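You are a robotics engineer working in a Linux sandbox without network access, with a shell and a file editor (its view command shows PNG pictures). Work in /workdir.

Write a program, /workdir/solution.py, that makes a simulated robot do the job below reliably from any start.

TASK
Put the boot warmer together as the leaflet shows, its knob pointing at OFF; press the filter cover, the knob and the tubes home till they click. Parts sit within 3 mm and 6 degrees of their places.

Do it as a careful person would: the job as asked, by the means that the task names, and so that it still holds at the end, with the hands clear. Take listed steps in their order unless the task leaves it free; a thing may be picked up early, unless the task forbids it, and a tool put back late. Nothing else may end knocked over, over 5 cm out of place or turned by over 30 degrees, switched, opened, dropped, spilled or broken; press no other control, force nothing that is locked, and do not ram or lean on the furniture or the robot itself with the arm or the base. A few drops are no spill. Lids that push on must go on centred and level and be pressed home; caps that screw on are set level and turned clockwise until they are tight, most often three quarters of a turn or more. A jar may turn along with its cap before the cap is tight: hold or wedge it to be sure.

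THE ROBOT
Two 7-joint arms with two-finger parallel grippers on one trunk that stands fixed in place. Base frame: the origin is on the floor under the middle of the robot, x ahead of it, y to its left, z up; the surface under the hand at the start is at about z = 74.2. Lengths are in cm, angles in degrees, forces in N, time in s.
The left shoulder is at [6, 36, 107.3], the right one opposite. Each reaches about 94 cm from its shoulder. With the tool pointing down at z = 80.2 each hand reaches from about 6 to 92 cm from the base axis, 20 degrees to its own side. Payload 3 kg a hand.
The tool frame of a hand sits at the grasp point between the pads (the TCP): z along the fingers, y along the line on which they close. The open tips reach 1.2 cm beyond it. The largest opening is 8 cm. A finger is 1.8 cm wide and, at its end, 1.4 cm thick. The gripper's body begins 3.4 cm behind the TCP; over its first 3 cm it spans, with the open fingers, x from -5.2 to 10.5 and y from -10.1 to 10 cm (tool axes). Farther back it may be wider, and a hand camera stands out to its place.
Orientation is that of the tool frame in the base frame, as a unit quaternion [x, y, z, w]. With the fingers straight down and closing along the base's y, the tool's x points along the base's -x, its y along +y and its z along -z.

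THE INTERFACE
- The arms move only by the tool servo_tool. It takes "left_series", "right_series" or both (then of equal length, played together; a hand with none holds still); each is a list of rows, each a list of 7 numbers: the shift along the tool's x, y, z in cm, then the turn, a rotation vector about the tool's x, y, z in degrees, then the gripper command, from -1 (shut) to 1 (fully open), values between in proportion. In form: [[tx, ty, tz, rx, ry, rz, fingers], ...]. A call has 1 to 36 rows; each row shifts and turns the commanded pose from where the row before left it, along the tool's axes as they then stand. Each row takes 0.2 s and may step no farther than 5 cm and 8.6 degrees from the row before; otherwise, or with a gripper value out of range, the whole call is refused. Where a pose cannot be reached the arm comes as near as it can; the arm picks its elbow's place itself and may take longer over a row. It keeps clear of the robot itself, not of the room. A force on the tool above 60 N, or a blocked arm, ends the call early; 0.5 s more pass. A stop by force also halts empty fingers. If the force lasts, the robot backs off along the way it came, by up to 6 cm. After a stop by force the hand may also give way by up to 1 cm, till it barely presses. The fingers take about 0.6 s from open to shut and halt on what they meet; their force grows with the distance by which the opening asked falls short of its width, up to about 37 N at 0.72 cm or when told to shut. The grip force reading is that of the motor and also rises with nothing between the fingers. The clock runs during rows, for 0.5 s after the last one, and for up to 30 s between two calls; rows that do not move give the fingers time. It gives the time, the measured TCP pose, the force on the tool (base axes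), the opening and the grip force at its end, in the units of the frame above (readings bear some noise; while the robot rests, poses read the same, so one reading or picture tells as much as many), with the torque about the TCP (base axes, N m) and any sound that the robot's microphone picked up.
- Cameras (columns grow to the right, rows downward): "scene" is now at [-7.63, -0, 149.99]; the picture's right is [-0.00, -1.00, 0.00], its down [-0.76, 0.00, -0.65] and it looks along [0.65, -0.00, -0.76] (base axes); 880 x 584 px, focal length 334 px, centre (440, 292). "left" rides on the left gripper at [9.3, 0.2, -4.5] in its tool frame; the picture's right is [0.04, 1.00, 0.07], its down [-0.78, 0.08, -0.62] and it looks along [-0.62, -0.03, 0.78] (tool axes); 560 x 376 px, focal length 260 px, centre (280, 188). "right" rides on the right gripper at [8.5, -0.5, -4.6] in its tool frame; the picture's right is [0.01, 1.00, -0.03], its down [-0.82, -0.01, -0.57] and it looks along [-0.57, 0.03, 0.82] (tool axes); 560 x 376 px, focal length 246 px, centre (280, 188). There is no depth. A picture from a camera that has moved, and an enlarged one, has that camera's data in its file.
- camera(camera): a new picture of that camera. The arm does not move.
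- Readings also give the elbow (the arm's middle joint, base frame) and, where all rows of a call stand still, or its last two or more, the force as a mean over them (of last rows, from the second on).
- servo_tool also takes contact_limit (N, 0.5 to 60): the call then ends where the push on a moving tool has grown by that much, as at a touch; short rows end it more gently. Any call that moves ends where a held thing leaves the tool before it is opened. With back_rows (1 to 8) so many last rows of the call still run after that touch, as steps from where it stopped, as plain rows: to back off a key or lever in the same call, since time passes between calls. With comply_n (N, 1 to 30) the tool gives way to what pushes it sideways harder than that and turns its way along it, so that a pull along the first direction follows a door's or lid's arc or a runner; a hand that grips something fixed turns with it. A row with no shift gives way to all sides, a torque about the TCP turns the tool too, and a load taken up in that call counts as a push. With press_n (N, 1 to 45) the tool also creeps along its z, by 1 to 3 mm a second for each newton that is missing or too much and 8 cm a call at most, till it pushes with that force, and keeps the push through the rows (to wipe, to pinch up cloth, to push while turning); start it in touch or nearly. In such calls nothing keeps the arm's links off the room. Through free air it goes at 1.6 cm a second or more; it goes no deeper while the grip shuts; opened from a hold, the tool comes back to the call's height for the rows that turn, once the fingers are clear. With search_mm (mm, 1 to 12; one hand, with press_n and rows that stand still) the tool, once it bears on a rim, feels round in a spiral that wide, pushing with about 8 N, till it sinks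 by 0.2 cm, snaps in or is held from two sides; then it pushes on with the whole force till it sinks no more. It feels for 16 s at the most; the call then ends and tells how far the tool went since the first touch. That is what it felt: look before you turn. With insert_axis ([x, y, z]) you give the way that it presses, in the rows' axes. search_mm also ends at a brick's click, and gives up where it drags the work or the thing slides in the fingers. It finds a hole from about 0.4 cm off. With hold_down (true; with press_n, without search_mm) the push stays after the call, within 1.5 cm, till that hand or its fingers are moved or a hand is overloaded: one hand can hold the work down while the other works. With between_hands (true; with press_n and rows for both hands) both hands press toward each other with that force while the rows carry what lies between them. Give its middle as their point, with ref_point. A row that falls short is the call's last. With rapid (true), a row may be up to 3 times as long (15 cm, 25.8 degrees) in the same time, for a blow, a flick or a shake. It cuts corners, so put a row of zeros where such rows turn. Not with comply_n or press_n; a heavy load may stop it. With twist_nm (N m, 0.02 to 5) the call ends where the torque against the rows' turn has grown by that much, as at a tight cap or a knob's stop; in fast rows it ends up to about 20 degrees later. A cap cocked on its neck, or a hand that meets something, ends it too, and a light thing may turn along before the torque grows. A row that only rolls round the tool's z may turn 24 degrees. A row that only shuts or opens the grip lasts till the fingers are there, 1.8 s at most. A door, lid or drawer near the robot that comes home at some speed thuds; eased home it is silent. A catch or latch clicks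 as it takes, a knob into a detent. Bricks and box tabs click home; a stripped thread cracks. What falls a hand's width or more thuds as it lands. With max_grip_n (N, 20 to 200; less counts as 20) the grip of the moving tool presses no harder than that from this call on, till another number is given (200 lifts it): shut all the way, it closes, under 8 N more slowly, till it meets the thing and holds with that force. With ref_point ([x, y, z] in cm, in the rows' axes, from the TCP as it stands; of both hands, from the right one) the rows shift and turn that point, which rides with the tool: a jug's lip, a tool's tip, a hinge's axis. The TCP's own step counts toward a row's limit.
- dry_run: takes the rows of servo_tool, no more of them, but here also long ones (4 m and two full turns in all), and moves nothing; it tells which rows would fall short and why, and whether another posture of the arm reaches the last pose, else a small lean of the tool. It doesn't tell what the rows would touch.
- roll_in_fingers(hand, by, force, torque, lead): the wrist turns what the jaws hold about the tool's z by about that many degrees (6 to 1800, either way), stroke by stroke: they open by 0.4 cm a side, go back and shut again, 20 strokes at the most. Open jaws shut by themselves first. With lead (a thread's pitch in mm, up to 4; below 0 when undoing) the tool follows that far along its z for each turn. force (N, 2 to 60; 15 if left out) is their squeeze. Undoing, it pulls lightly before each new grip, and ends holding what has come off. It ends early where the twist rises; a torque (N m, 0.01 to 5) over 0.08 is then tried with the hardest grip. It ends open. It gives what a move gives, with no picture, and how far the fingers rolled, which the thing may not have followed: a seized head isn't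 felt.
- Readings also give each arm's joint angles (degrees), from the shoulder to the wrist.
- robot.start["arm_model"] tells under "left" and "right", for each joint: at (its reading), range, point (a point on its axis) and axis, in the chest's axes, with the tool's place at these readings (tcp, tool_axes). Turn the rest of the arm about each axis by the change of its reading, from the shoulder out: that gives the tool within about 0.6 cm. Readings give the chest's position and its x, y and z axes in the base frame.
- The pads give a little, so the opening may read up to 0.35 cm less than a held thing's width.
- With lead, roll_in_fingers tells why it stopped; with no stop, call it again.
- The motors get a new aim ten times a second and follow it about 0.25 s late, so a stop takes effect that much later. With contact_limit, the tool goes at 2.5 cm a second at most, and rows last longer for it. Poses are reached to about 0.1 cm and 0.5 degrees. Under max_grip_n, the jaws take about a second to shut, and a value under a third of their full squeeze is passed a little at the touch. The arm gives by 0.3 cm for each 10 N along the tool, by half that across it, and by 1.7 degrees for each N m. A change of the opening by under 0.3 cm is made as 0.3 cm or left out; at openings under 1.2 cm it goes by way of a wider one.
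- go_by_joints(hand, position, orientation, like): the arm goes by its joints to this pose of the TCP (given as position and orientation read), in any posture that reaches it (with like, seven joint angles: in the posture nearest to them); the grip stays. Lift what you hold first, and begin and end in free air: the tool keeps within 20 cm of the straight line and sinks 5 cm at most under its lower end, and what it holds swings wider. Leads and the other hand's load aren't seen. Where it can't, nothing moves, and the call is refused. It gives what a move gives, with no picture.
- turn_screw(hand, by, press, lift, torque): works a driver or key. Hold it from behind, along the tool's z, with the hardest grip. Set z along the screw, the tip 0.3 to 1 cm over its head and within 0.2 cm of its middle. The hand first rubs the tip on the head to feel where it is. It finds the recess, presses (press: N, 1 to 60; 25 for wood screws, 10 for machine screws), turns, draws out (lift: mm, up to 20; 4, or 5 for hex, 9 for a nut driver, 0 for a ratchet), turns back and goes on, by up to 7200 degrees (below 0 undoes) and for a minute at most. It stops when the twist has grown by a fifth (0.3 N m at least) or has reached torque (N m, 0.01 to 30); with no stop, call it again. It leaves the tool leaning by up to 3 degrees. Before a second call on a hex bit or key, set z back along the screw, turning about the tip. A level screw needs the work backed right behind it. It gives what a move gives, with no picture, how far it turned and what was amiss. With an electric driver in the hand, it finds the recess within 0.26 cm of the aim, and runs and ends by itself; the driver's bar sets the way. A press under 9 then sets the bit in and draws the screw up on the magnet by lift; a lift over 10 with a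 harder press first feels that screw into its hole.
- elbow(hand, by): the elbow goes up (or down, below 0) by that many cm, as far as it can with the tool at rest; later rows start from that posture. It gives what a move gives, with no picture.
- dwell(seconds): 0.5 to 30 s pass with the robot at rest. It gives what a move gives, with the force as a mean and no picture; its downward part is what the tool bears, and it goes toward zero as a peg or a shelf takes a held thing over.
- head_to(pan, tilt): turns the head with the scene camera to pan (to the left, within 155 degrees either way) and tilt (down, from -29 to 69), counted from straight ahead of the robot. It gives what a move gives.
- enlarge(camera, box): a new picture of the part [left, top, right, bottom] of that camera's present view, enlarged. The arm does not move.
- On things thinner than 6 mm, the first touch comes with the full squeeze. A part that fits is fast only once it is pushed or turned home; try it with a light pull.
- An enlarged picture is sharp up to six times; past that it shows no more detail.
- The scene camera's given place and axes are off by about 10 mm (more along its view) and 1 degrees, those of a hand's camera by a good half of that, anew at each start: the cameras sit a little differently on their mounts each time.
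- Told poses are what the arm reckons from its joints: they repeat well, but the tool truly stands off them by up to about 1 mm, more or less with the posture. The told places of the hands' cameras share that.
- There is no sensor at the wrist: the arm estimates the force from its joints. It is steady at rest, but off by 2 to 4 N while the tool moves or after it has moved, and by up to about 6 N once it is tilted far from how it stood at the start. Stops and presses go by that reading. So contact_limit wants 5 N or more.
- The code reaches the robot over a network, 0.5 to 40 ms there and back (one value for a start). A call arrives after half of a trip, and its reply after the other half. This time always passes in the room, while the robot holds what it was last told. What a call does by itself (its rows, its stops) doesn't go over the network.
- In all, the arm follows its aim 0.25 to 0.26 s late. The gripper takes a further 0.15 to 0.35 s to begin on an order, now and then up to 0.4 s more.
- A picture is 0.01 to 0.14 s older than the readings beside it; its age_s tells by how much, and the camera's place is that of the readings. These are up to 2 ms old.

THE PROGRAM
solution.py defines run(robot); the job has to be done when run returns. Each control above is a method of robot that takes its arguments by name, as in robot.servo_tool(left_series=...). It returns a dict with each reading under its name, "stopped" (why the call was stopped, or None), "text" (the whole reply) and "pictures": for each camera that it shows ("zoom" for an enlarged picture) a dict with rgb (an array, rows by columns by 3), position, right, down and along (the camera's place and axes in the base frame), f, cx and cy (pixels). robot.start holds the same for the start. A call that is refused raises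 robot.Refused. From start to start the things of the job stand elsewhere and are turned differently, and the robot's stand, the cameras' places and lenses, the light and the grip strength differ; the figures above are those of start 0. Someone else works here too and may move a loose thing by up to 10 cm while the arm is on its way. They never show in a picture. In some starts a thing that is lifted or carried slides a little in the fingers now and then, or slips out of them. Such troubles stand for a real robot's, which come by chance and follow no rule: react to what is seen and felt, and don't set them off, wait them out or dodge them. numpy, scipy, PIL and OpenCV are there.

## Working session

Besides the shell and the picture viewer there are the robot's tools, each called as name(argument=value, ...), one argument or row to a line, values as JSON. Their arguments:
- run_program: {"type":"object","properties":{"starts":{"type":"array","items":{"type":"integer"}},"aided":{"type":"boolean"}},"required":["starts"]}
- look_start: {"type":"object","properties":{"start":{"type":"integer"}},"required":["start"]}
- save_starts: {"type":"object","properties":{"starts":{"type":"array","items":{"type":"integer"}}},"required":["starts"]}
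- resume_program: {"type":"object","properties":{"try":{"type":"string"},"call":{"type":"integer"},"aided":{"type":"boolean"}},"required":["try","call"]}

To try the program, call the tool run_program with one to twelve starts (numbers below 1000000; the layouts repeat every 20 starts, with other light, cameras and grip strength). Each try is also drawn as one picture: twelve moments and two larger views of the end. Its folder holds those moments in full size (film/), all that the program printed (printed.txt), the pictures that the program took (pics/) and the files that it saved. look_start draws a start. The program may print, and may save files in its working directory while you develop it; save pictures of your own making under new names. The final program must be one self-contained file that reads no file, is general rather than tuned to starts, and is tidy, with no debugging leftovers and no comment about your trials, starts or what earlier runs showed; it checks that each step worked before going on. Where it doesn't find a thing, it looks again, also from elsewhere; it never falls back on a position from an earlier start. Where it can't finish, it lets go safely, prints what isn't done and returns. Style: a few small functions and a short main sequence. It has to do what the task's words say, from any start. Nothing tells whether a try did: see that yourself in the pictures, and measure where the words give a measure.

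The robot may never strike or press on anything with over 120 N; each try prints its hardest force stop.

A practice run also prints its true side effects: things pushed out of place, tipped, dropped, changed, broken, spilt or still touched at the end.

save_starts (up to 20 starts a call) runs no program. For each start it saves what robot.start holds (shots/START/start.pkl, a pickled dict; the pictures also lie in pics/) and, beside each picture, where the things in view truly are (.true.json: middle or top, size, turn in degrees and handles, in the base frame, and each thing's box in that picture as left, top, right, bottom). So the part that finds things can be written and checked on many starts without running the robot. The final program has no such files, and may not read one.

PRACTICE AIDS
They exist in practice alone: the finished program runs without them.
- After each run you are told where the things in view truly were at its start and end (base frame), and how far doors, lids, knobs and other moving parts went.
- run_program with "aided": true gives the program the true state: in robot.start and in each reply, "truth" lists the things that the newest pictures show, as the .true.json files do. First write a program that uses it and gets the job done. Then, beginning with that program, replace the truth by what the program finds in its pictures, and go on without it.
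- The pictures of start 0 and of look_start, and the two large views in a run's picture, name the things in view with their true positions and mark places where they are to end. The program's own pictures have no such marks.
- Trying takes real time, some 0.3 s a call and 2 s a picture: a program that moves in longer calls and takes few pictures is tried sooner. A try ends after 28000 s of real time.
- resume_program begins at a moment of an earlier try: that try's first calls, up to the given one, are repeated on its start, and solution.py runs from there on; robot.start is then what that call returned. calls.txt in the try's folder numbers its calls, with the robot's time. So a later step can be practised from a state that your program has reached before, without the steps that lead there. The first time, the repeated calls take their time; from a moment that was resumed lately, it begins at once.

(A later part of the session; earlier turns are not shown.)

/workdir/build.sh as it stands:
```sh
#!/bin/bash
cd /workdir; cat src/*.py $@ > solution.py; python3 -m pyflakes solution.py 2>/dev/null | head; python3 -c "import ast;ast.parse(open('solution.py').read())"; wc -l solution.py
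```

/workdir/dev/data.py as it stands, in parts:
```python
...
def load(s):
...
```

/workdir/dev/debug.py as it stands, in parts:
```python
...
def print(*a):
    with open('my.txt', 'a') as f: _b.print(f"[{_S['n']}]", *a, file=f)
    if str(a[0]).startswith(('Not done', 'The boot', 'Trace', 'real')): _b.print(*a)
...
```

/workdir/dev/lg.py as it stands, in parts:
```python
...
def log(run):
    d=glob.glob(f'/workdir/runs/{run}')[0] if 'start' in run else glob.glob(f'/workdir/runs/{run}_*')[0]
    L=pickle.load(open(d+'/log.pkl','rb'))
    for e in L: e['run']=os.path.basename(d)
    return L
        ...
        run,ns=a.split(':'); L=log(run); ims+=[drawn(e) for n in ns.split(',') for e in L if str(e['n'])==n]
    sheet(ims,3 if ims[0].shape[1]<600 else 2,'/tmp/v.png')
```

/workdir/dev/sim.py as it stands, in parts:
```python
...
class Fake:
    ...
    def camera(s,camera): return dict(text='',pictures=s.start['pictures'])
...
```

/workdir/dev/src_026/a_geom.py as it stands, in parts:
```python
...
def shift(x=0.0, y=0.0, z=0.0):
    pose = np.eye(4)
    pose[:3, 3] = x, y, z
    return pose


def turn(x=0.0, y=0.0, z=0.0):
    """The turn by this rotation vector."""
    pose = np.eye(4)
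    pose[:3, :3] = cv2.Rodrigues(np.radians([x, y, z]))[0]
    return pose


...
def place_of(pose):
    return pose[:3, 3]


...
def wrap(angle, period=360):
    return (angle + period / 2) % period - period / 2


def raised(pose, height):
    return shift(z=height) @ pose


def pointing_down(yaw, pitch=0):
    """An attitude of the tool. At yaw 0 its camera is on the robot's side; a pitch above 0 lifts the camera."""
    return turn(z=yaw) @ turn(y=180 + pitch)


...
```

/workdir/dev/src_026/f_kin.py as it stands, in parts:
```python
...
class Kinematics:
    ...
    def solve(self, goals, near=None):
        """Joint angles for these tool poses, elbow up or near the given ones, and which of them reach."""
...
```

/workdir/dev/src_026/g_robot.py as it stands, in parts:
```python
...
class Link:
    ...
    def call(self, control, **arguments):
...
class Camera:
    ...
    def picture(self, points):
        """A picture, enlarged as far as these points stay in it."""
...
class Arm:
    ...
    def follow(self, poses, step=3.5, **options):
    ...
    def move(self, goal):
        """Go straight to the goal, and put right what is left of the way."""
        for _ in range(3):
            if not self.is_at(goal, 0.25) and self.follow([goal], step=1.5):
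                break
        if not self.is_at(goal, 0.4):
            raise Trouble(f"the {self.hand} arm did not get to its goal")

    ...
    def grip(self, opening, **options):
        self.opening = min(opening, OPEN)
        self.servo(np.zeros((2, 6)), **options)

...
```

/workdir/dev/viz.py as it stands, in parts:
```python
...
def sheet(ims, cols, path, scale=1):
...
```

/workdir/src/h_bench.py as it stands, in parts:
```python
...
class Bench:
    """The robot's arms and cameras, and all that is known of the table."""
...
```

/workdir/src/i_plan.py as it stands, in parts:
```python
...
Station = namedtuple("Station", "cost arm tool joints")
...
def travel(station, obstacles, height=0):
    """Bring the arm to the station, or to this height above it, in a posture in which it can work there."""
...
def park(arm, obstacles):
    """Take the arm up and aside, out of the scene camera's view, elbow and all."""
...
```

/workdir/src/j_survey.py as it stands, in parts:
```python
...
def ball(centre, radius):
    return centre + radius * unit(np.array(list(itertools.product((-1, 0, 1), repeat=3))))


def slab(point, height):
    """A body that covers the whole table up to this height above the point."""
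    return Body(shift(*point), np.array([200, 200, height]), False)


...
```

```bash
cd /workdir && cat dev/e8b.py; sed -n 1,40p dev/e8.py | grep -n "for \|grip" | cut -c1-250; for r in 020_start21 020_start9 022_start21 023_start10 ; do echo "== $r"; cat runs/$r/printed.txt runs/$r/*.txt 2>/dev/null| grep -v "servo\|enlarge\|go_by\|camera" | awk '!s[$0]++' | head -26 | cut -c1-130; done; sed -n '/^OPEN/,/^def arm_sph/p' src/f_kin.py | head -50
```

```text
def run(robot):
    import pickle
    np.set_printoptions(precision=1, suppress=True, linewidth=200)
    b = Bench(robot); L, R = b.arms; log = []
    obs = [slab(np.array([60, 0, 74]), 17)]
    def go(arm, goal): travel(Station(0, arm, goal, arm.kinematics.solve([goal])[0][0]), obs)
    park(L, obs); park(R, obs)
    T = b.link.call('camera', camera='scene')['truth']; t0 = t = [t for t in T if t['name'] == 'felt filter'][0]
    S = sum([t for t in T if 'base' in t['name']][0]['size'][:2]) / 32; z = t['foot_top_z'][0]
    arm = L if t['centre'][1] > 0 else R
    def look():
        pic = arm.camera.picture(ball(place_of(arm.pose), 4.5)); pic = dict(pic, rgb=cv2.imencode('.png', pic['rgb'])[1])
        return dict([u for u in b.link.readings['truth'] if u['name'] == 'felt filter'][0], pic=pic, tool=arm.pose, w=arm.width)
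    W = 3.14 * S; arm.opening = W + 1.6
    at = lambda t, h, dx: shift(*t['centre'][:2], z + h) @ pointing_down(wrap(t['yaw'], 180)) @ shift(dx)
    go(arm, at(t, 8, 0))
    for dx, sq, under in [(dx, sq, under) for under in (.5, .35, .65) for dx in (0, .4) for sq in (.1, .101, .16, .161)]:
        tips = 1.55 * S - under
        g, g0 = at(t, tips + 1.2, dx), at(t0, tips + 1.2, dx)
        arm.move(raised(g, 2.5)); arm.follow([g], .8); sq in (.101, .161) and arm.grip(W - sq + .33); arm.grip(W - sq)
        arm.follow([raised(g, 1.5)], .4); u = v = look()
        if u['centre'][2] - t['centre'][2] > 1.2 and u['tilt'] < 15:
            arm.follow([raised(g, 3), shift(-5, 5, 14) @ g @ turn(z=25), raised(g0, 3)]); b.link.call('dwell', seconds=4); v = look()
            if v['centre'][2] - t['centre'][2] > 2: arm.follow([raised(g0, 0.2)], .6)
        arm.grip(W + 0.5); arm.move(raised(arm.pose, 2.3)); arm.grip(W + 1.6); t2 = look()
        log.append(dict(under=under, dx=dx, sq=sq, tips=tips, S=S, z=z, t0=t0, t=t, u=u, v=v, t2=t2)); t = t2
        if t['tilt'] > 10: break
    pickle.dump(log, open('log.pkl', 'wb'))
10:    T = b.link.call('camera', camera='scene')['truth']; t0 = t = [t for t in T if t['name'] == 'felt filter'][0]
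11:    S = sum([t for t in T if 'base' in t['name']][0]['size'][:2]) / 32; z = t['foot_top_z'][0]
15:        return dict([u for u in b.link.readings['truth'] if u['name'] == 'felt filter'][0], pic=pic, tool=arm.pose, w=arm.width)
19:    for dx, sq, tips in itertools.product((0, .5, -.5), (.12, .2), (.2, .4, .6, .8, 1.0, 1.2)):
21:        arm.move(raised(g, 2.5)); arm.follow([g], .8); arm.grip(W - sq)
26:        arm.grip(W + 0.5); arm.move(raised(arm.pose, 2.3)); arm.grip(W + 1.6); t2 = look()
== 020_start21
{'name': 'felt filter', 'centre': [46.9, -28.8, 74.5], 'size': [5.3, 3.5, 1.7], 'yaw': 38.0, 'tilt': 0, 'foot_top_z': [73.6, 75.4]
0 0 0.75 0.15 0 w -0.13 -0.13 0.4 0.2 rel [0.  0.  0.4] 0  after [-0.2  0.   0. ] 0.0 0
0 0 0.75 0.15 0.5 w -0.13 -0.13 0.0 0.1 rel [-0.  -1.9 -5. ] 0  after [-0.  -2.1  0. ] -3.0 0
0 0 0.75 0.08 0.5 w -0.06 -0.06 0.0 0.0 rel [ 0.  -1.5 -5. ] 0  after [-0.  -1.6  0. ] 0.0 0
0 0 0.4 0.15 0.5 w -0.16 -0.16 0.1 0.3 rel [-0.1 -0.   0.7] 3  after [-0.1 -0.1  0. ] 0.0 0
0 0 1 0.15 -0.5 w -0.16 -0.16 0.4 0.3 rel [0.  0.  0.3] 1  after [0. 0. 0.] 0.0 0
0 7.5 0.75 0.15 0.5 w -0.16 -0.16 0.3 0.3 rel [-0.   0.   0.4] 2  after [ 0.1 -0.1  0. ] 0.0 0
0 15 0.75 0.15 0 w -0.16 -0.16 0.0 0.0 rel [-0.1 -0.1  0.4] 0  after [ 0.1 -0.1  0. ] 0.0 0
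0 -15 0.75 0.15 0 w -0.16 -0.16 0.0 0.1 rel [ 0.  -0.   0.5] 1  after [-0.2  0.   0. ] 0.0 0
0 0 0.75 0.22 0.5 w -0.26 -0.26 0.1 0.3 rel [0.  0.  1.1] 17  after [ 0.1 -0.3  0. ] -1.0 0
0 22 0.75 0.15 0 w -0.13 -0.13 0.2 0.2 rel [0.  0.  0.6] 2  after [ 0.1 -0.1  0. ] 0.0 0
90 0 0.75 0.15 0 w -0.18 -0.18 0.1 0.1 rel [ 0.1 -0.   0.5] 9  after [-0.1 -0.   0. ] 0.0 0
90 0 0.75 0.08 0 w -0.09 -0.09 0.6 0.4 rel [-0.1 -0.   0.5] 0  after [0.1 0.1 0. ] -1.0 0
90 0 0.75 0.25 0 w -0.28 -0.28 0.1 0.0 rel [ 1.3 -0.1 -5. ] 0  after [ 1.6 -0.2  0. ] -1.0 0
== 020_start9
{'name': 'felt filter', 'centre': [48.0, 14.3, 74.8], 'size': [5.4, 3.6, 1.8], 'yaw': 111.0, 'tilt': 0, 'foot_top_z': [73.9, 75.7]
0 0 0.75 0.15 0 w -0.17 -0.17 0.0 0.5 rel [ 0.  -0.   0.9] 1  after [-0.2 -0.   0. ] 0.0 0
0 0 0.75 0.15 0.5 w -0.17 -0.17 0.1 0.2 rel [ 0.2 -0.   0.7] 1  after [-0.1  0.   0. ] 0.0 0
0 0 0.75 0.08 0.5 w -0.07 -0.07 0.3 0.5 rel [-0.   0.   0.3] 1  after [0. 0. 0.] -1.0 0
0 0 0.4 0.15 0.5 w -0.17 -0.17 0.1 0.2 rel [ 0.  -0.   0.8] 3  after [-0.2 -0.   0. ] 0.0 0
0 0 1 0.15 -0.5 w -0.17 -0.17 0.4 0.7 rel [-0.1 -0.1  0.7] 2  after [-0.1  0.   0. ] 0.0 0
0 7.5 0.75 0.15 0.5 w -0.16 -0.16 0.5 0.1 rel [0.1 0.  0.6] 2  after [-0.2 -0.2  0. ] 0.0 0
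0 15 0.75 0.15 0 w -0.16 -0.16 0.2 0.6 rel [0.1 0.1 0.6] 2  after [-0.1 -0.2  0. ] 0.0 0
0 -15 0.75 0.15 0 w -0.16 -0.16 0.6 0.6 rel [ 0.1 -0.1  0.6] 3  after [0.  0.1 0. ] -1.0 0
0 0 0.75 0.22 0.5 w -0.27 -0.27 0.6 0.1 rel [-0.   0.   1.2] 5  after [-0.2 -0.   0. ] 1.0 0
0 22 0.75 0.15 0 w -0.15 -0.15 0.2 0.7 rel [-0.   0.   0.4] 1  after [-0.1 -0.1  0. ] -2.0 0
90 0 0.75 0.15 0 w -0.13 -0.13 0.5 0.1 rel [ 0.1 -0.   0.6] 1  after [-0.1 -0.1  0. ] 0.0 0
90 0 0.75 0.08 0 w -0.03 -0.03 0.0 0.2 rel [ 3.6 -0.2 -5. ] 0  after [ 3.7 -0.2  0. ] -2.0 0
90 0 0.75 0.25 0 w -0.23 -0.23 0.0 0.0 rel [ 1.9 -0.2 -4.9] 0  after [ 1.9 -0.2  0. ] -4.0 0
== 022_start21
29 62.9 s dwell
42 79.8 s dwell
55 97.1 s dwell
78 124.0 s dwell
91 141.5 s dwell
104 158.1 s dwell
117 175.0 s dwell
131 192.9 s dwell
144 209.4 s dwell
157 226.8 s dwell
170 243.3 s dwell
184 261.4 s dwell
197 278.9 s dwell
210 295.4 s dwell
223 312.4 s dwell
237 330.0 s dwell
251 347.9 s dwell
264 364.4 s dwell
288 394.8 s dwell
301 412.4 s dwell
314 429.6 s dwell
327 447.3 s dwell
== 023_start10
166 171.9 s dwell
179 188.8 s dwell
191 205.0 s dwell
205 223.7 s dwell
217 239.8 s dwell
230 257.2 s dwell
252 282.0 s dwell
OPEN, SLACK, RELEASE = 8.0, 1.6, 0.7


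def hand_bodies(opening):
    """The corners, in the tool's frame, of the two fingers and of the palm."""
    finger = [(x, opening / 2 + y, z) for x in (-1.05, 1.05) for y, z in ((0, 1.2), (1.5, 1.2), (0, -3.5), (3.6, -3.5))]
    return np.array([finger, np.multiply(finger, (1, -1, 1)), list(itertools.product((-5, 2), (-10, 10), (-3.3, -4)))])


def hand_spheres(opening):
    """Rows of x, y, z and radius in the tool's frame: spheres that cover the hand, with some room to spare."""
    finger = [(0.45, 0.95, 0.75, 0.45), (-0.45, 0.95, 0.75, 0.45), (0, 1.1, -0.6, 1.0), (0, 1.6, -2.2, 1.2)]
    return np.array([*[(x, side * (opening / 2 + y), z, radius) for x, y, z, radius in finger for side in (-1, 1)],
                     *itertools.product((-1.1, 1.1), np.linspace(-9.3, 9.3, 12), [-4.4], [1.3]),
                     *itertools.product([0], np.linspace(-7.7, 7.7, 7), [-7.9], [3.3]),
                     *itertools.product([-4.2], (-2, 0, 2), (-5.4, -7.3), [1.5]),
                     (9, 0, -6.2, 2.5), (6.5, 0, -7.7, 1.9), (4, 0, -9, 1.9), (0, -6.3, -13, 3.3), (0, 6.3, -13, 3.3),
                     *itertools.product([0], [0], (-12.5, -15.5, -18.5, -22), [5.1])])


def arm_spheres(kinematics, joints, on_tool):
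```

```bash
cd /workdir && cat > dev/e10.py <<'EOF'


def run(robot):
    import pickle
    b = Bench(robot); L, R = b.arms; log = []
    obs = [slab(np.array([60, 0, 74]), 17)]
    def go(arm, goal): travel(Station(0, arm, goal, arm.kinematics.solve([goal])[0][0]), obs)
    park(L, obs); park(R, obs)
    T = b.link.call('camera', camera='scene')['truth']; t0 = t = [t for t in T if t['name'] == 'felt filter'][0]
    S = sum([t for t in T if 'base' in t['name']][0]['size'][:2]) / 32; z = t['foot_top_z'][0]
    arm = L if t['centre'][1] > 0 else R
    def look(tag):
        pic = arm.camera.picture(ball(place_of(arm.pose), 3)); pic = dict(pic, rgb=cv2.imencode('.png', pic['rgb'])[1])
        u = [u for u in b.link.readings['truth'] if u['name'] == 'felt filter'] or [u for u in b.link.call('camera', camera='scene')['truth'] if u['name'] == 'felt filter']
        log.append(dict(u[0], pic=pic, tool=arm.pose, w=arm.width, tag=tag, S=S, z=z)); return u[0]
    W = 3.14 * S; arm.opening = W + 1.6
    at = lambda t, h, dx: shift(*t['centre'][:2], z + h) @ turn(z=wrap(t['yaw'] - t0['yaw'], 180) + wrap(t0['yaw'], 180)) @ shift(dx) @ pointing_down(0, -15)
    go(arm, at(t, 8, 0))
    try:
      for tips, dx, air in [(0.9, 0, 0), (0.9, 0, 1), (0.3, 0, 0), (0.3, 0, 1), (1.3, 0, 0), (0.9, -1.8, 0), (0.9, -0.9, 0)]:
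        g = at(t, tips + 1.2, dx)
        arm.move(raised(g, 2.5)); arm.follow([g], .8); arm.grip(W + 0.2); look((tips, dx, air, 'open'))
        for k, sq in enumerate((0.13, 0.45, 0.77, 1.1)):
            arm.grip(W - sq)
            if air and not k: arm.follow([raised(g, 1)], .4)
            look((tips, dx, air, sq))
        arm.follow([raised(g, 2)], .4); look((tips, dx, air, 'lift')); arm.follow([raised(g, 1)], .4)
        arm.grip(W + 1.6); arm.move(raised(g, 4)); t = look((tips, dx, air, 'after'))
        if abs(wrap(t['tilt'], 180)) > 10:
            p = at(t, 4.0, 0); arm.move(raised(p, 2)); arm.move(p); arm.follow([p @ shift(y=3.5)], .5); arm.move(raised(p, 2)); t = look('toppled'); log.pop()
            if abs(wrap(t['tilt'], 180)) > 10: break
    finally: pickle.dump(log, open('log.pkl', 'wb'))
EOF
./build.sh dev/e10.py
```

```text
1897 solution.py
```

run_program(
  starts=[16],
  aided=true,
)

```text
start 16: the program ran to its end; ended at 130 s after 145 calls; force stops 0; side effects: none; picture: runs/028_start16/film.png
truly, at the start (base frame, cm): boot warmer base middle [60.6, -19.8, 77.0], turned -95.0 degrees; felt filter middle [43.3, 21.7, 74.4], turned -154.0 degrees; drip cup middle [38.9, -14.8, 74.3], turned 150.0 degrees; nozzle middle [64.1, 12.1, 76.9], turned 156.0 degrees; drip cup middle [45.2, -20.7, 74.3], turned -19.0 degrees; nozzle middle [45.4, -13.3, 76.9], turned 133.0 degrees; filter cover middle [47.3, -31.2, 74.6], turned 97.0 degrees; timer knob middle [43.6, 9.0, 74.4], turned -99.0 degrees; air tube middle [53.3, -1.7, 75.2], turned 84.0 degrees; air tube middle [65.4, -40.0, 75.2], turned 36.0 degrees; worn sole brush middle [55.6, 30.0, 75.6], turned -96.0 degrees
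truly, at the end (base frame, cm): boot warmer base middle [60.6, -19.8, 77.0], turned -95.0 degrees; felt filter middle [39.6, 27.1, 74.4], turned -141.0 degrees; drip cup middle [38.9, -14.8, 74.3], turned 150.0 degrees; nozzle middle [64.1, 12.1, 76.9], turned 156.0 degrees; drip cup middle [45.2, -20.7, 74.3], turned -19.0 degrees; nozzle middle [45.4, -13.3, 76.9], turned 133.0 degrees; filter cover middle [47.3, -31.2, 74.6], turned 97.0 degrees; timer knob middle [43.6, 9.0, 74.4], turned -99.0 degrees; air tube middle [53.3, -1.7, 75.2], turned 84.0 degrees; air tube middle [65.4, -40.0, 75.2], turned 36.0 degrees; worn sole brush middle [55.6, 30.0, 75.6], turned -96.0 degrees; thumb nut middle [52.1, 48.5, 76.9], turned -101.0 degrees; boot scraper middle [61.6, 46.6, 78.3], turned -101.0 degrees; new sole brush middle [61.6, 46.6, 76.4], turned -101.0 degrees; thumb nut middle [71.1, 44.7, 76.9], turned -101.0 degrees
```

```bash
cd /workdir/dev && cat > fv.py <<'EOF'
from lg import *
L=pickle.load(open(glob.glob(f'/workdir/runs/{sys.argv[1]}*/log.pkl')[0],'rb')); cols=int(sys.argv[2]); ims=[]
for e in L[int(sys.argv[3]) if len(sys.argv)>3 else 0:][:56]:
    im=cv2.resize(cv2.imdecode(e['pic']['rgb'],1),(250,168),interpolation=cv2.INTER_AREA)
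    cv2.putText(im,str(e['tag']),(3,12),0,.4,(0,255,0),1); cv2.putText(im,f"w{e['w']-3.14*e['S']:.2f} z{e['centre'][2]-e['tool'][2,3]:.1f} t{e['tilt']}",(3,160),0,.45,(0,255,0),1); ims.append(im)
sheet(ims,cols,'/tmp/v.png')
EOF
python3 fv.py 028 7
```

```text
(no output)
```

View /tmp/v.png

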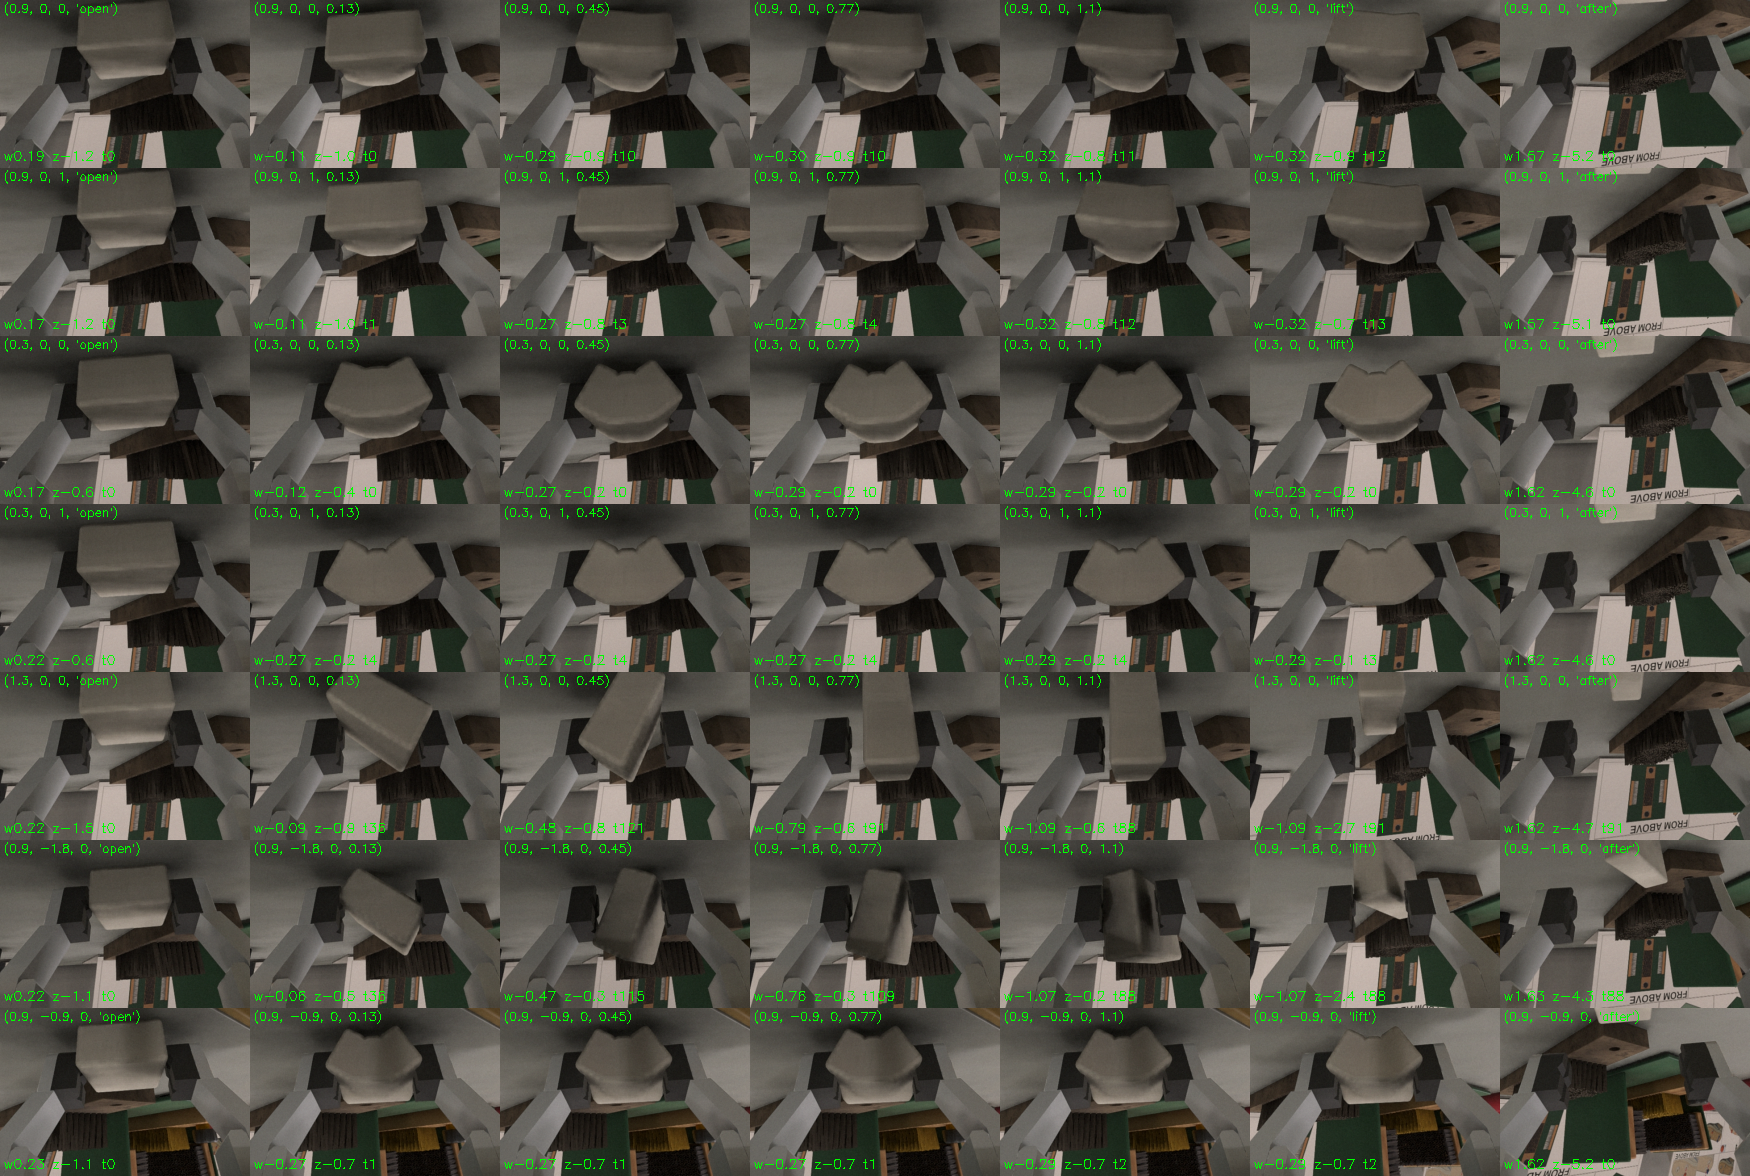

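```bash
cd /workdir && cat > dev/e11.py <<'EOF'


def run(robot):
    import pickle
    b = Bench(robot); L, R = b.arms; log = []
    obs = [slab(np.array([60, 0, 74]), 17)]
    def go(arm, goal): travel(Station(0, arm, goal, arm.kinematics.solve([goal])[0][0]), obs)
    park(L, obs); park(R, obs)
    T = b.link.call('camera', camera='scene')['truth']; t0 = t = [t for t in T if t['name'] == 'felt filter'][0]
    S = sum([t for t in T if 'base' in t['name']][0]['size'][:2]) / 32; z = t['foot_top_z'][0]
    arm = L if t['centre'][1] > 0 else R
    def look():
        pic = arm.camera.picture(ball(place_of(arm.pose), 4.5)); pic = dict(pic, rgb=cv2.imencode('.png', pic['rgb'])[1])
        u = [u for u in b.link.readings['truth'] if u['name'] == 'felt filter'] or [u for u in b.link.call('camera', camera=arm.hand)['truth'] if u['name'] == 'felt filter']
        return dict(u[0], pic=pic, tool=arm.pose, w=arm.width, force=b.link.readings[arm.hand + '_gripper_force'])
    W = 3.14 * S; arm.opening = W + 1.6; rng = np.random.default_rng(int(S * 1000))
    at = lambda t, h, dx=0, dy=0, pitch=0: shift(*t['centre'][:2], z + h) @ turn(z=wrap(t['yaw'] - t0['yaw'], 180) + wrap(t0['yaw'], 180)) @ shift(dx, dy) @ pointing_down(0, pitch)
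    go(arm, at(t, 8))
    try:
      for rep, tips, pitch, stages in CASES:
        h = tips + np.abs(turn(y=pitch)[2, :3]) @ [0.9, 0, 1.2]; dx, dy = rng.normal(0, 0.08, 2)
        g, g0 = at(t, h, dx, dy, pitch), at(t0, h, dx, 0, pitch); ws = []
        arm.move(raised(g, 2.5)); arm.follow([g], .8); e = rng.normal(0, .02)
        for sq in stages: arm.grip(W - sq + e); ws.append(arm.width - W)
        arm.follow([raised(g, 1.5)], .4); u = v = look()
        if u['centre'][2] - t['centre'][2] > 1.2 and abs(wrap(u['tilt'], 180)) < 25:
            arm.follow([raised(g, 3), shift(-5, 5, 14) @ g @ turn(z=25), raised(g0, 3)]); b.link.call('dwell', seconds=3); v = look()
            if v['centre'][2] - t['centre'][2] > 2: arm.follow([raised(g0, 0.85 - tips)], .6)
        if rep % 2: arm.grip(W + 0.1)
        arm.grip(W + 0.45); arm.move(raised(arm.pose, 2.8)); arm.grip(W + 1.6); t2 = look()
        log.append(dict(rep=rep, pitch=pitch, stages=stages, ws=ws, dx=dx, dy=dy, tips=tips, S=S, z=z, t0=t0, t=t, u=u, v=v, t2=t2)); t = t2
        if abs(wrap(t['tilt'], 180)) > 10:
            p = at(t, 4.0); arm.move(raised(p, 2)); arm.move(p); arm.follow([p @ shift(y=3.5 * (-1) ** len(log))], .5); arm.move(raised(p, 2)); t = look()
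            if abs(wrap(t['tilt'], 180)) > 10: break
    finally: pickle.dump(log, open('log.pkl', 'wb'))


CASES = list(itertools.product((0, 1), (0.25, 0.5), (0, 15, 30), [(-.2, .13, .5, .85), (-.3, .03, .36, .85)]))
EOF
./build.sh dev/e11.py; cat > dev/fs.py <<'EOF'
from lg import *
rows=[]
for f in sorted(glob.glob(f'/workdir/runs/{sys.argv[1]}*/log.pkl')):
    for e in pickle.load(open(f,'rb')):
        v,t2,t0=e['v'],e['t2'],e['t0']; R=turn(z=wrap(t0['yaw'],180))[:3,:3]
        rel=(np.array(v['centre'])-place_of(v['tool']))@R; d=(np.array(t2['centre'])-t0['centre'])@R
        h=e['tips']+np.abs(turn(y=e['pitch'])[2,:3])@[.9,0,1.2]; rise=rel[2]+h-1.55*e['S']/2
        tl=abs(wrap(v['tilt'],180)); ok=v is not e['u'] and rise>-1
        s=f"w{e['ws'][-1]*100:.0f} r{rise:.1f} t{tl:.0f} d{d[0]*10:.0f},{d[1]*10:.0f},{wrap(t2['yaw']-t0['yaw'],180):.0f}" if ok else 'FAIL '+','.join(f'{w*100:.0f}' for w in e['ws'][1:])
        rows.append(((e['stages'],e['tips'],e['pitch'],e['rep']),s))
for k in sorted({r[0] for r in rows}): print(*k,'|',' | '.join(r[1] for r in rows if r[0]==k))
EOF
```

```text
1903 solution.py
```

run_program(
  starts=[16,10,49,41],
  aided=true,
)

```text
start 16: the program ran to its end; ended at 363 s after 325 calls; force stops 0; side effects: none; picture: runs/029_start16/film.png
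truly, at the start (base frame, cm): boot warmer base middle [60.6, -19.8, 77.0], turned -95.0 degrees; felt filter middle [43.3, 21.7, 74.4], turned -154.0 degrees; drip cup middle [38.9, -14.8, 74.3], turned 150.0 degrees; nozzle middle [64.1, 12.1, 76.9], turned 156.0 degrees; drip cup middle [45.2, -20.7, 74.3], turned -19.0 degrees; nozzle middle [45.4, -13.3, 76.9], turned 133.0 degrees; filter cover middle [47.3, -31.2, 74.6], turned 97.0 degrees; timer knob middle [43.6, 9.0, 74.4], turned -99.0 degrees; air tube middle [53.3, -1.7, 75.2], turned 84.0 degrees; air tube middle [65.4, -40.0, 75.2], turned 36.0 degrees; worn sole brush middle [55.6, 30.0, 75.6], turned -96.0 degrees
truly, at the end (base frame, cm): boot warmer base middle [60.6, -19.8, 77.0], turned -95.0 degrees; felt filter middle [43.5, 21.1, 74.4], turned -152.0 degrees; drip cup middle [38.9, -14.8, 74.3], turned 150.0 degrees; nozzle middle [64.1, 12.1, 76.9], turned 156.0 degrees; drip cup middle [45.2, -20.7, 74.3], turned -19.0 degrees; nozzle middle [45.4, -13.3, 76.9], turned 133.0 degrees; filter cover middle [47.3, -31.2, 74.6], turned 97.0 degrees; timer knob middle [43.6, 9.0, 74.4], turned -99.0 degrees; air tube middle [53.3, -1.7, 75.2], turned 84.0 degrees; air tube middle [65.4, -40.0, 75.2], turned 36.0 degrees; worn sole brush middle [55.6, 30.0, 75.6], turned -96.0 degrees; thumb nut middle [52.1, 48.5, 76.9], turned -101.0 degrees; boot scraper middle [61.6, 46.6, 78.3], turned -101.0 degrees; new sole brush middle [61.6, 46.6, 76.4], turned -101.0 degrees; thumb nut middle [71.1, 44.7, 76.9], turned -101.0 degrees

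start 10: the program ran to its end; ended at 353 s after 315 calls; force stops 1, the hardest at 60 N; side effects: none; picture: runs/029_start10/film.png
truly, at the start (base frame, cm): boot warmer base middle [58.7, 2.0, 78.9], turned -81.0 degrees; felt filter middle [43.7, 14.3, 75.9], turned -158.0 degrees; drip cup middle [62.9, -24.3, 75.8], turned -117.0 degrees; nozzle middle [65.1, 21.7, 78.8], turned 94.0 degrees; drip cup middle [38.1, -23.0, 75.8], turned 81.0 degrees; nozzle middle [41.9, 4.7, 78.8], turned 89.0 degrees; filter cover middle [53.7, 20.5, 76.2], turned -73.0 degrees; timer knob middle [49.2, -18.0, 75.9], turned -71.0 degrees; air tube middle [48.8, 31.5, 76.9], turned -83.0 degrees; air tube middle [62.5, -17.0, 82.9], turned 38.0 degrees; worn sole brush middle [60.0, 41.3, 77.0], turned -102.0 degrees; leaflet middle [86.0, -2.7, 88.3], turned -84.0 degrees; boot scraper middle [63.1, 58.3, 79.7], turned -93.0 degrees; new sole brush middle [63.1, 58.3, 77.8], turned -93.0 degrees; thumb nut middle [53.5, 58.9, 78.3], turned -93.0 degrees; thumb nut middle [72.7, 57.8, 78.3], turned -93.0 degrees
truly, at the end (base frame, cm): boot warmer base middle [58.7, 2.0, 78.9], turned -81.0 degrees; felt filter middle [39.1, 17.9, 75.9], turned 129.0 degrees; drip cup middle [62.9, -24.3, 75.8], turned -117.0 degrees; nozzle middle [65.1, 21.7, 78.8], turned 94.0 degrees; drip cup middle [38.1, -23.0, 75.8], turned 81.0 degrees; nozzle middle [41.9, 4.7, 78.8], turned 89.0 degrees; filter cover middle [53.7, 20.5, 76.2], turned -73.0 degrees; timer knob middle [49.2, -18.0, 75.9], turned -71.0 degrees; air tube middle [48.8, 31.5, 76.9], turned -83.0 degrees; air tube middle [62.5, -17.0, 82.9], turned 38.0 degrees; worn sole brush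 middle [60.0, 41.3, 77.0], turned -102.0 degrees; thumb nut middle [53.5, 58.9, 78.3], turned -93.0 degrees

start 49: the program crashed; ended at 299 s after 260 calls; force stops 0; side effects: none; picture: runs/029_start49/film.png
truly, at the start (base frame, cm): boot warmer base middle [57.1, -9.2, 77.5], turned 6.0 degrees; felt filter middle [48.0, 14.3, 74.8], turned 111.0 degrees; drip cup middle [59.9, 5.6, 74.7], turned 51.0 degrees; nozzle middle [70.5, 18.4, 77.4], turned -91.0 degrees; drip cup middle [38.1, -10.5, 74.7], turned -94.0 degrees; nozzle middle [38.0, -19.8, 77.4], turned 52.0 degrees; filter cover middle [46.1, 3.0, 75.0], turned 43.0 degrees; timer knob middle [60.6, -34.1, 74.8], turned -140.0 degrees; air tube middle [49.5, 22.7, 75.6], turned 177.0 degrees; air tube middle [44.7, -27.9, 75.6], turned -1.0 degrees; worn sole brush middle [59.0, 31.3, 76.0], turned -92.0 degrees; thumb nut middle [61.4, 47.8, 77.4], turned -105.0 degrees; boot scraper middle [51.9, 50.3, 78.7], turned -105.0 degrees; new sole brush middle [51.9, 50.3, 76.8], turned -105.0 degrees; thumb nut middle [42.3, 52.8, 77.4], turned -105.0 degrees; leaflet middle [84.8, 50.9, 88.1], turned -91.0 degrees
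truly, at the end (base frame, cm): 
Traceback (most recent call last):
  File "solution.py", line 1895, in run
    arm.grip(W + 0.45); arm.move(raised(arm.pose, 2.8)); arm.grip(W + 1.6); t2 = look()
                                                                                 ~~~~^^
  File "solution.py", line 1880, in look
    return dict(u[0], pic=pic, tool=arm.pose, w=arm.width, force=b.link.readings[arm.hand + '_gripper_force'])
                ~^^^
IndexError: list index out of range

start 41: the program ran to its end; ended at 338 s after 313 calls; force stops 1, the hardest at 86 N; side effects: none; picture: runs/029_start41/film.png
truly, at the start (base frame, cm): boot warmer base middle [56.8, -14.4, 77.2], turned -7.0 degrees; felt filter middle [46.9, -28.8, 74.5], turned 38.0 degrees; drip cup middle [38.2, -9.3, 74.4], turned 163.0 degrees; nozzle middle [67.1, 4.5, 77.1], turned 177.0 degrees; drip cup middle [51.5, 18.0, 74.4], turned -166.0 degrees; nozzle middle [30.8, -32.6, 77.1], turned -36.0 degrees; filter cover middle [57.9, -28.3, 74.7], turned -148.0 degrees; timer knob middle [32.1, -11.8, 74.5], turned 118.0 degrees; air tube middle [47.5, 6.4, 75.4], turned -24.0 degrees; air tube middle [39.8, -38.0, 75.4], turned 84.0 degrees; worn sole brush middle [54.7, 27.4, 75.7], turned -106.0 degrees; thumb nut middle [63.4, 41.2, 77.0], turned -112.0 degrees; boot scraper middle [54.6, 44.7, 78.3], turned -112.0 degrees; leaflet middle [82.9, 46.7, 87.6], turned -94.0 degrees; new sole brush middle [54.6, 44.7, 76.4], turned -112.0 degrees; leaflet middle [80.9, -16.2, 87.6], turned -94.0 degrees
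truly, at the end (base frame, cm): boot warmer base middle [56.8, -14.4, 77.2], turned -7.0 degrees; felt filter middle [44.7, -28.6, 74.5], turned 43.0 degrees; drip cup middle [38.2, -9.3, 74.4], turned 163.0 degrees; nozzle middle [67.1, 4.5, 77.1], turned 177.0 degrees; drip cup middle [51.5, 18.0, 74.4], turned -166.0 degrees; nozzle middle [30.8, -32.6, 77.1], turned -36.0 degrees; filter cover middle [57.9, -28.3, 74.7], turned -148.0 degrees; timer knob middle [32.1, -11.8, 74.5], turned 118.0 degrees; air tube middle [47.5, 6.4, 75.4], turned -24.0 degrees; air tube middle [39.8, -38.0, 75.4], turned 84.0 degrees; leaflet middle [80.9, -16.2, 87.6], turned -94.0 degrees; thumb nut middle [45.7, 48.2, 77.0], turned -112.0 degrees; boot scraper middle [54.6, 44.7, 78.3], turned -112.0 degrees; new sole brush middle [54.6, 44.7, 76.4], turned -112.0 degrees
```

```bash
cd /workdir/dev && python3 fs.py 029
```

```text
(-0.3, 0.03, 0.36, 0.85) 0.25 0 0 | FAIL -4,-38,-104 | FAIL -25,-43,-102 | FAIL 4,-28,-100 | w-32 r0.6 t4 d-1,0,-1
(-0.3, 0.03, 0.36, 0.85) 0.25 0 1 | FAIL 1,-19,-40 | FAIL 2,-4,-30 | FAIL 1,-28,-35 | FAIL -0,-18,-36
(-0.3, 0.03, 0.36, 0.85) 0.25 15 0 | FAIL 1,-13,-48 | FAIL -4,-27,-107 | FAIL 1,-86,-100 | FAIL -27,-38,-86
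(-0.3, 0.03, 0.36, 0.85) 0.25 15 1 | FAIL 1,-40,-81 | FAIL 3,1,-30 | FAIL 1,-24,-89 | FAIL 2,-2,-86
(-0.3, 0.03, 0.36, 0.85) 0.25 30 0 | FAIL 3,-19,-47 | FAIL 2,-4,-32 | FAIL 1,-21,-104 | w-30 r0.6 t56 d1,-12,0
(-0.3, 0.03, 0.36, 0.85) 0.25 30 1 | FAIL 1,62,-72 | FAIL -53,-5,-48 | FAIL 1,-21,-93
(-0.3, 0.03, 0.36, 0.85) 0.5 0 0 | FAIL -9,-59,-87 | FAIL 6,1,-67 | FAIL 1,-32,-78 | FAIL -0,-88,-77
(-0.3, 0.03, 0.36, 0.85) 0.5 0 1 | FAIL 1,-13,-111 | FAIL 2,-5,-41 | FAIL -10,-24,-86
(-0.3, 0.03, 0.36, 0.85) 0.5 15 0 | FAIL -6,-30,-84 | FAIL 3,-1,-58 | FAIL 1,-35,-93 | FAIL 2,-2,-88
(-0.3, 0.03, 0.36, 0.85) 0.5 15 1 | FAIL -1,-21,-77 | FAIL 3,-1,-47 | FAIL 1,-24,-78
(-0.3, 0.03, 0.36, 0.85) 0.5 30 0 | FAIL -1,-47,-103 | FAIL 1,-9,-44 | FAIL 1,-21,-114 | FAIL -9,-32,-83
(-0.3, 0.03, 0.36, 0.85) 0.5 30 1 | FAIL -1,-47,-98 | FAIL 3,-1,-39 | FAIL 1,-35,-82
(-0.2, 0.13, 0.5, 0.85) 0.25 0 0 | FAIL -14,-45,-86 | w-29 r0.4 t1 d0,0,0 | FAIL -14,-42,-82 | w-34 r0.5 t2 d1,2,1
(-0.2, 0.13, 0.5, 0.85) 0.25 0 1 | FAIL -4,-33,-42 | FAIL 2,-16,-29 | FAIL 1,-32,-39 | FAIL 2,-18,-34
(-0.2, 0.13, 0.5, 0.85) 0.25 15 0 | FAIL -14,-43,-84 | w-29 r1.0 t51 d1,-10,-2 | FAIL 1,-32,-82 | w-30 r0.7 t2 d0,1,0
(-0.2, 0.13, 0.5, 0.85) 0.25 15 1 | FAIL -1,-30,-106 | FAIL 1,-5,-32 | FAIL 1,-28,-86 | FAIL 2,-25,-41
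(-0.2, 0.13, 0.5, 0.85) 0.25 30 0 | FAIL -1,-31,-47 | FAIL 2,-4,-26 | FAIL 1,-28,-42 | FAIL -16,-30,-92
(-0.2, 0.13, 0.5, 0.85) 0.25 30 1 | FAIL -1,-33,-45 | FAIL 2,-12,-32 | FAIL -6,-35,-64 | FAIL 2,-23,-32
(-0.2, 0.13, 0.5, 0.85) 0.5 0 0 | FAIL -2,-25,-93 | FAIL 2,-6,-37 | FAIL -6,-35,-111 | w-30 r0.4 t0 d1,1,0
(-0.2, 0.13, 0.5, 0.85) 0.5 0 1 | FAIL -2,-60,-99 | w-68 r0.1 t3 d2,1,0 | FAIL 1,-32,-111
(-0.2, 0.13, 0.5, 0.85) 0.5 15 0 | FAIL -4,-23,-120 | FAIL 1,-13,-71 | FAIL -17,-32,-96 | FAIL -0,-25,-90
(-0.2, 0.13, 0.5, 0.85) 0.5 15 1 | FAIL -1,-25,-91 | FAIL 2,-4,-81 | FAIL -6,-39,-114
(-0.2, 0.13, 0.5, 0.85) 0.5 30 0 | FAIL -1,-57,-106 | FAIL 2,-4,-40 | FAIL 1,-46,-89 | FAIL -0,-14,-59
(-0.2, 0.13, 0.5, 0.85) 0.5 30 1 | FAIL -2,-94,-104 | FAIL 1,-5,-50 | FAIL -28,-46,-107
```

```bash
cd /workdir/dev && python3 - <<'EOF'
from lg import *
ims=[]
for f in sorted(glob.glob('/workdir/runs/029*/log.pkl')):
    L=pickle.load(open(f,'rb'))
    print(f,[(e['t']['tilt'],e['u']['tilt']) for e in L])
    for e in L[:7]:
        u=e['u']; im=cv2.resize(cv2.imdecode(u['pic']['rgb'],1),(250,168),interpolation=cv2.INTER_AREA)
        cv2.putText(im,f"{e['tips']} {e['pitch']} t{e['t']['tilt']}>{u['tilt']} {np.round(e['ws'],2)}",(3,12),0,.36,(0,255,0),1); ims.append(im)
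sheet(ims,7,'/tmp/v.png')
EOF
```

```text
/workdir/runs/029_start10/log.pkl [(0, 67), (0, 95), (0, 180), (180, 180), (180, 180), (180, 180), (180, 180), (180, 180), (180, 160), (180, 180), (180, 158), (180, 180), (180, 180), (180, 180), (180, 180), (180, 180), (180, 180), (180, 180), (180, 174), (180, 180), (180, 149), (180, 142), (180, 180), (180, 165)]
/workdir/runs/029_start16/log.pkl [(0, 1), (0, 71), (0, 8), (0, 95), (180, 180), (180, 180), (180, 180), (180, 155), (180, 168), (180, 179), (180, 180), (180, 180), (180, 180), (180, 180), (180, 180), (180, 180), (180, 180), (180, 180), (180, 177), (180, 180), (180, 118), (180, 170), (180, 180), (180, 180)]
/workdir/runs/029_start41/log.pkl [(0, 86), (180, 180), (180, 180), (180, 178), (180, 180), (180, 101), (180, 180), (180, 130), (180, 159), (180, 177), (180, 178), (180, 157), (180, 180), (180, 180), (180, 180), (180, 180), (180, 180), (180, 101), (180, 180), (180, 170), (180, 173), (180, 152), (180, 180), (180, 180)]
/workdir/runs/029_start49/log.pkl [(0, 1), (0, 2), (0, 2), (0, 94), (0, 58), (0, 10), (0, 0), (0, 86), (180, 141), (180, 150), (180, 180), (180, 180), (180, 180), (180, 180), (180, 180), (180, 180), (180, 178)]
```

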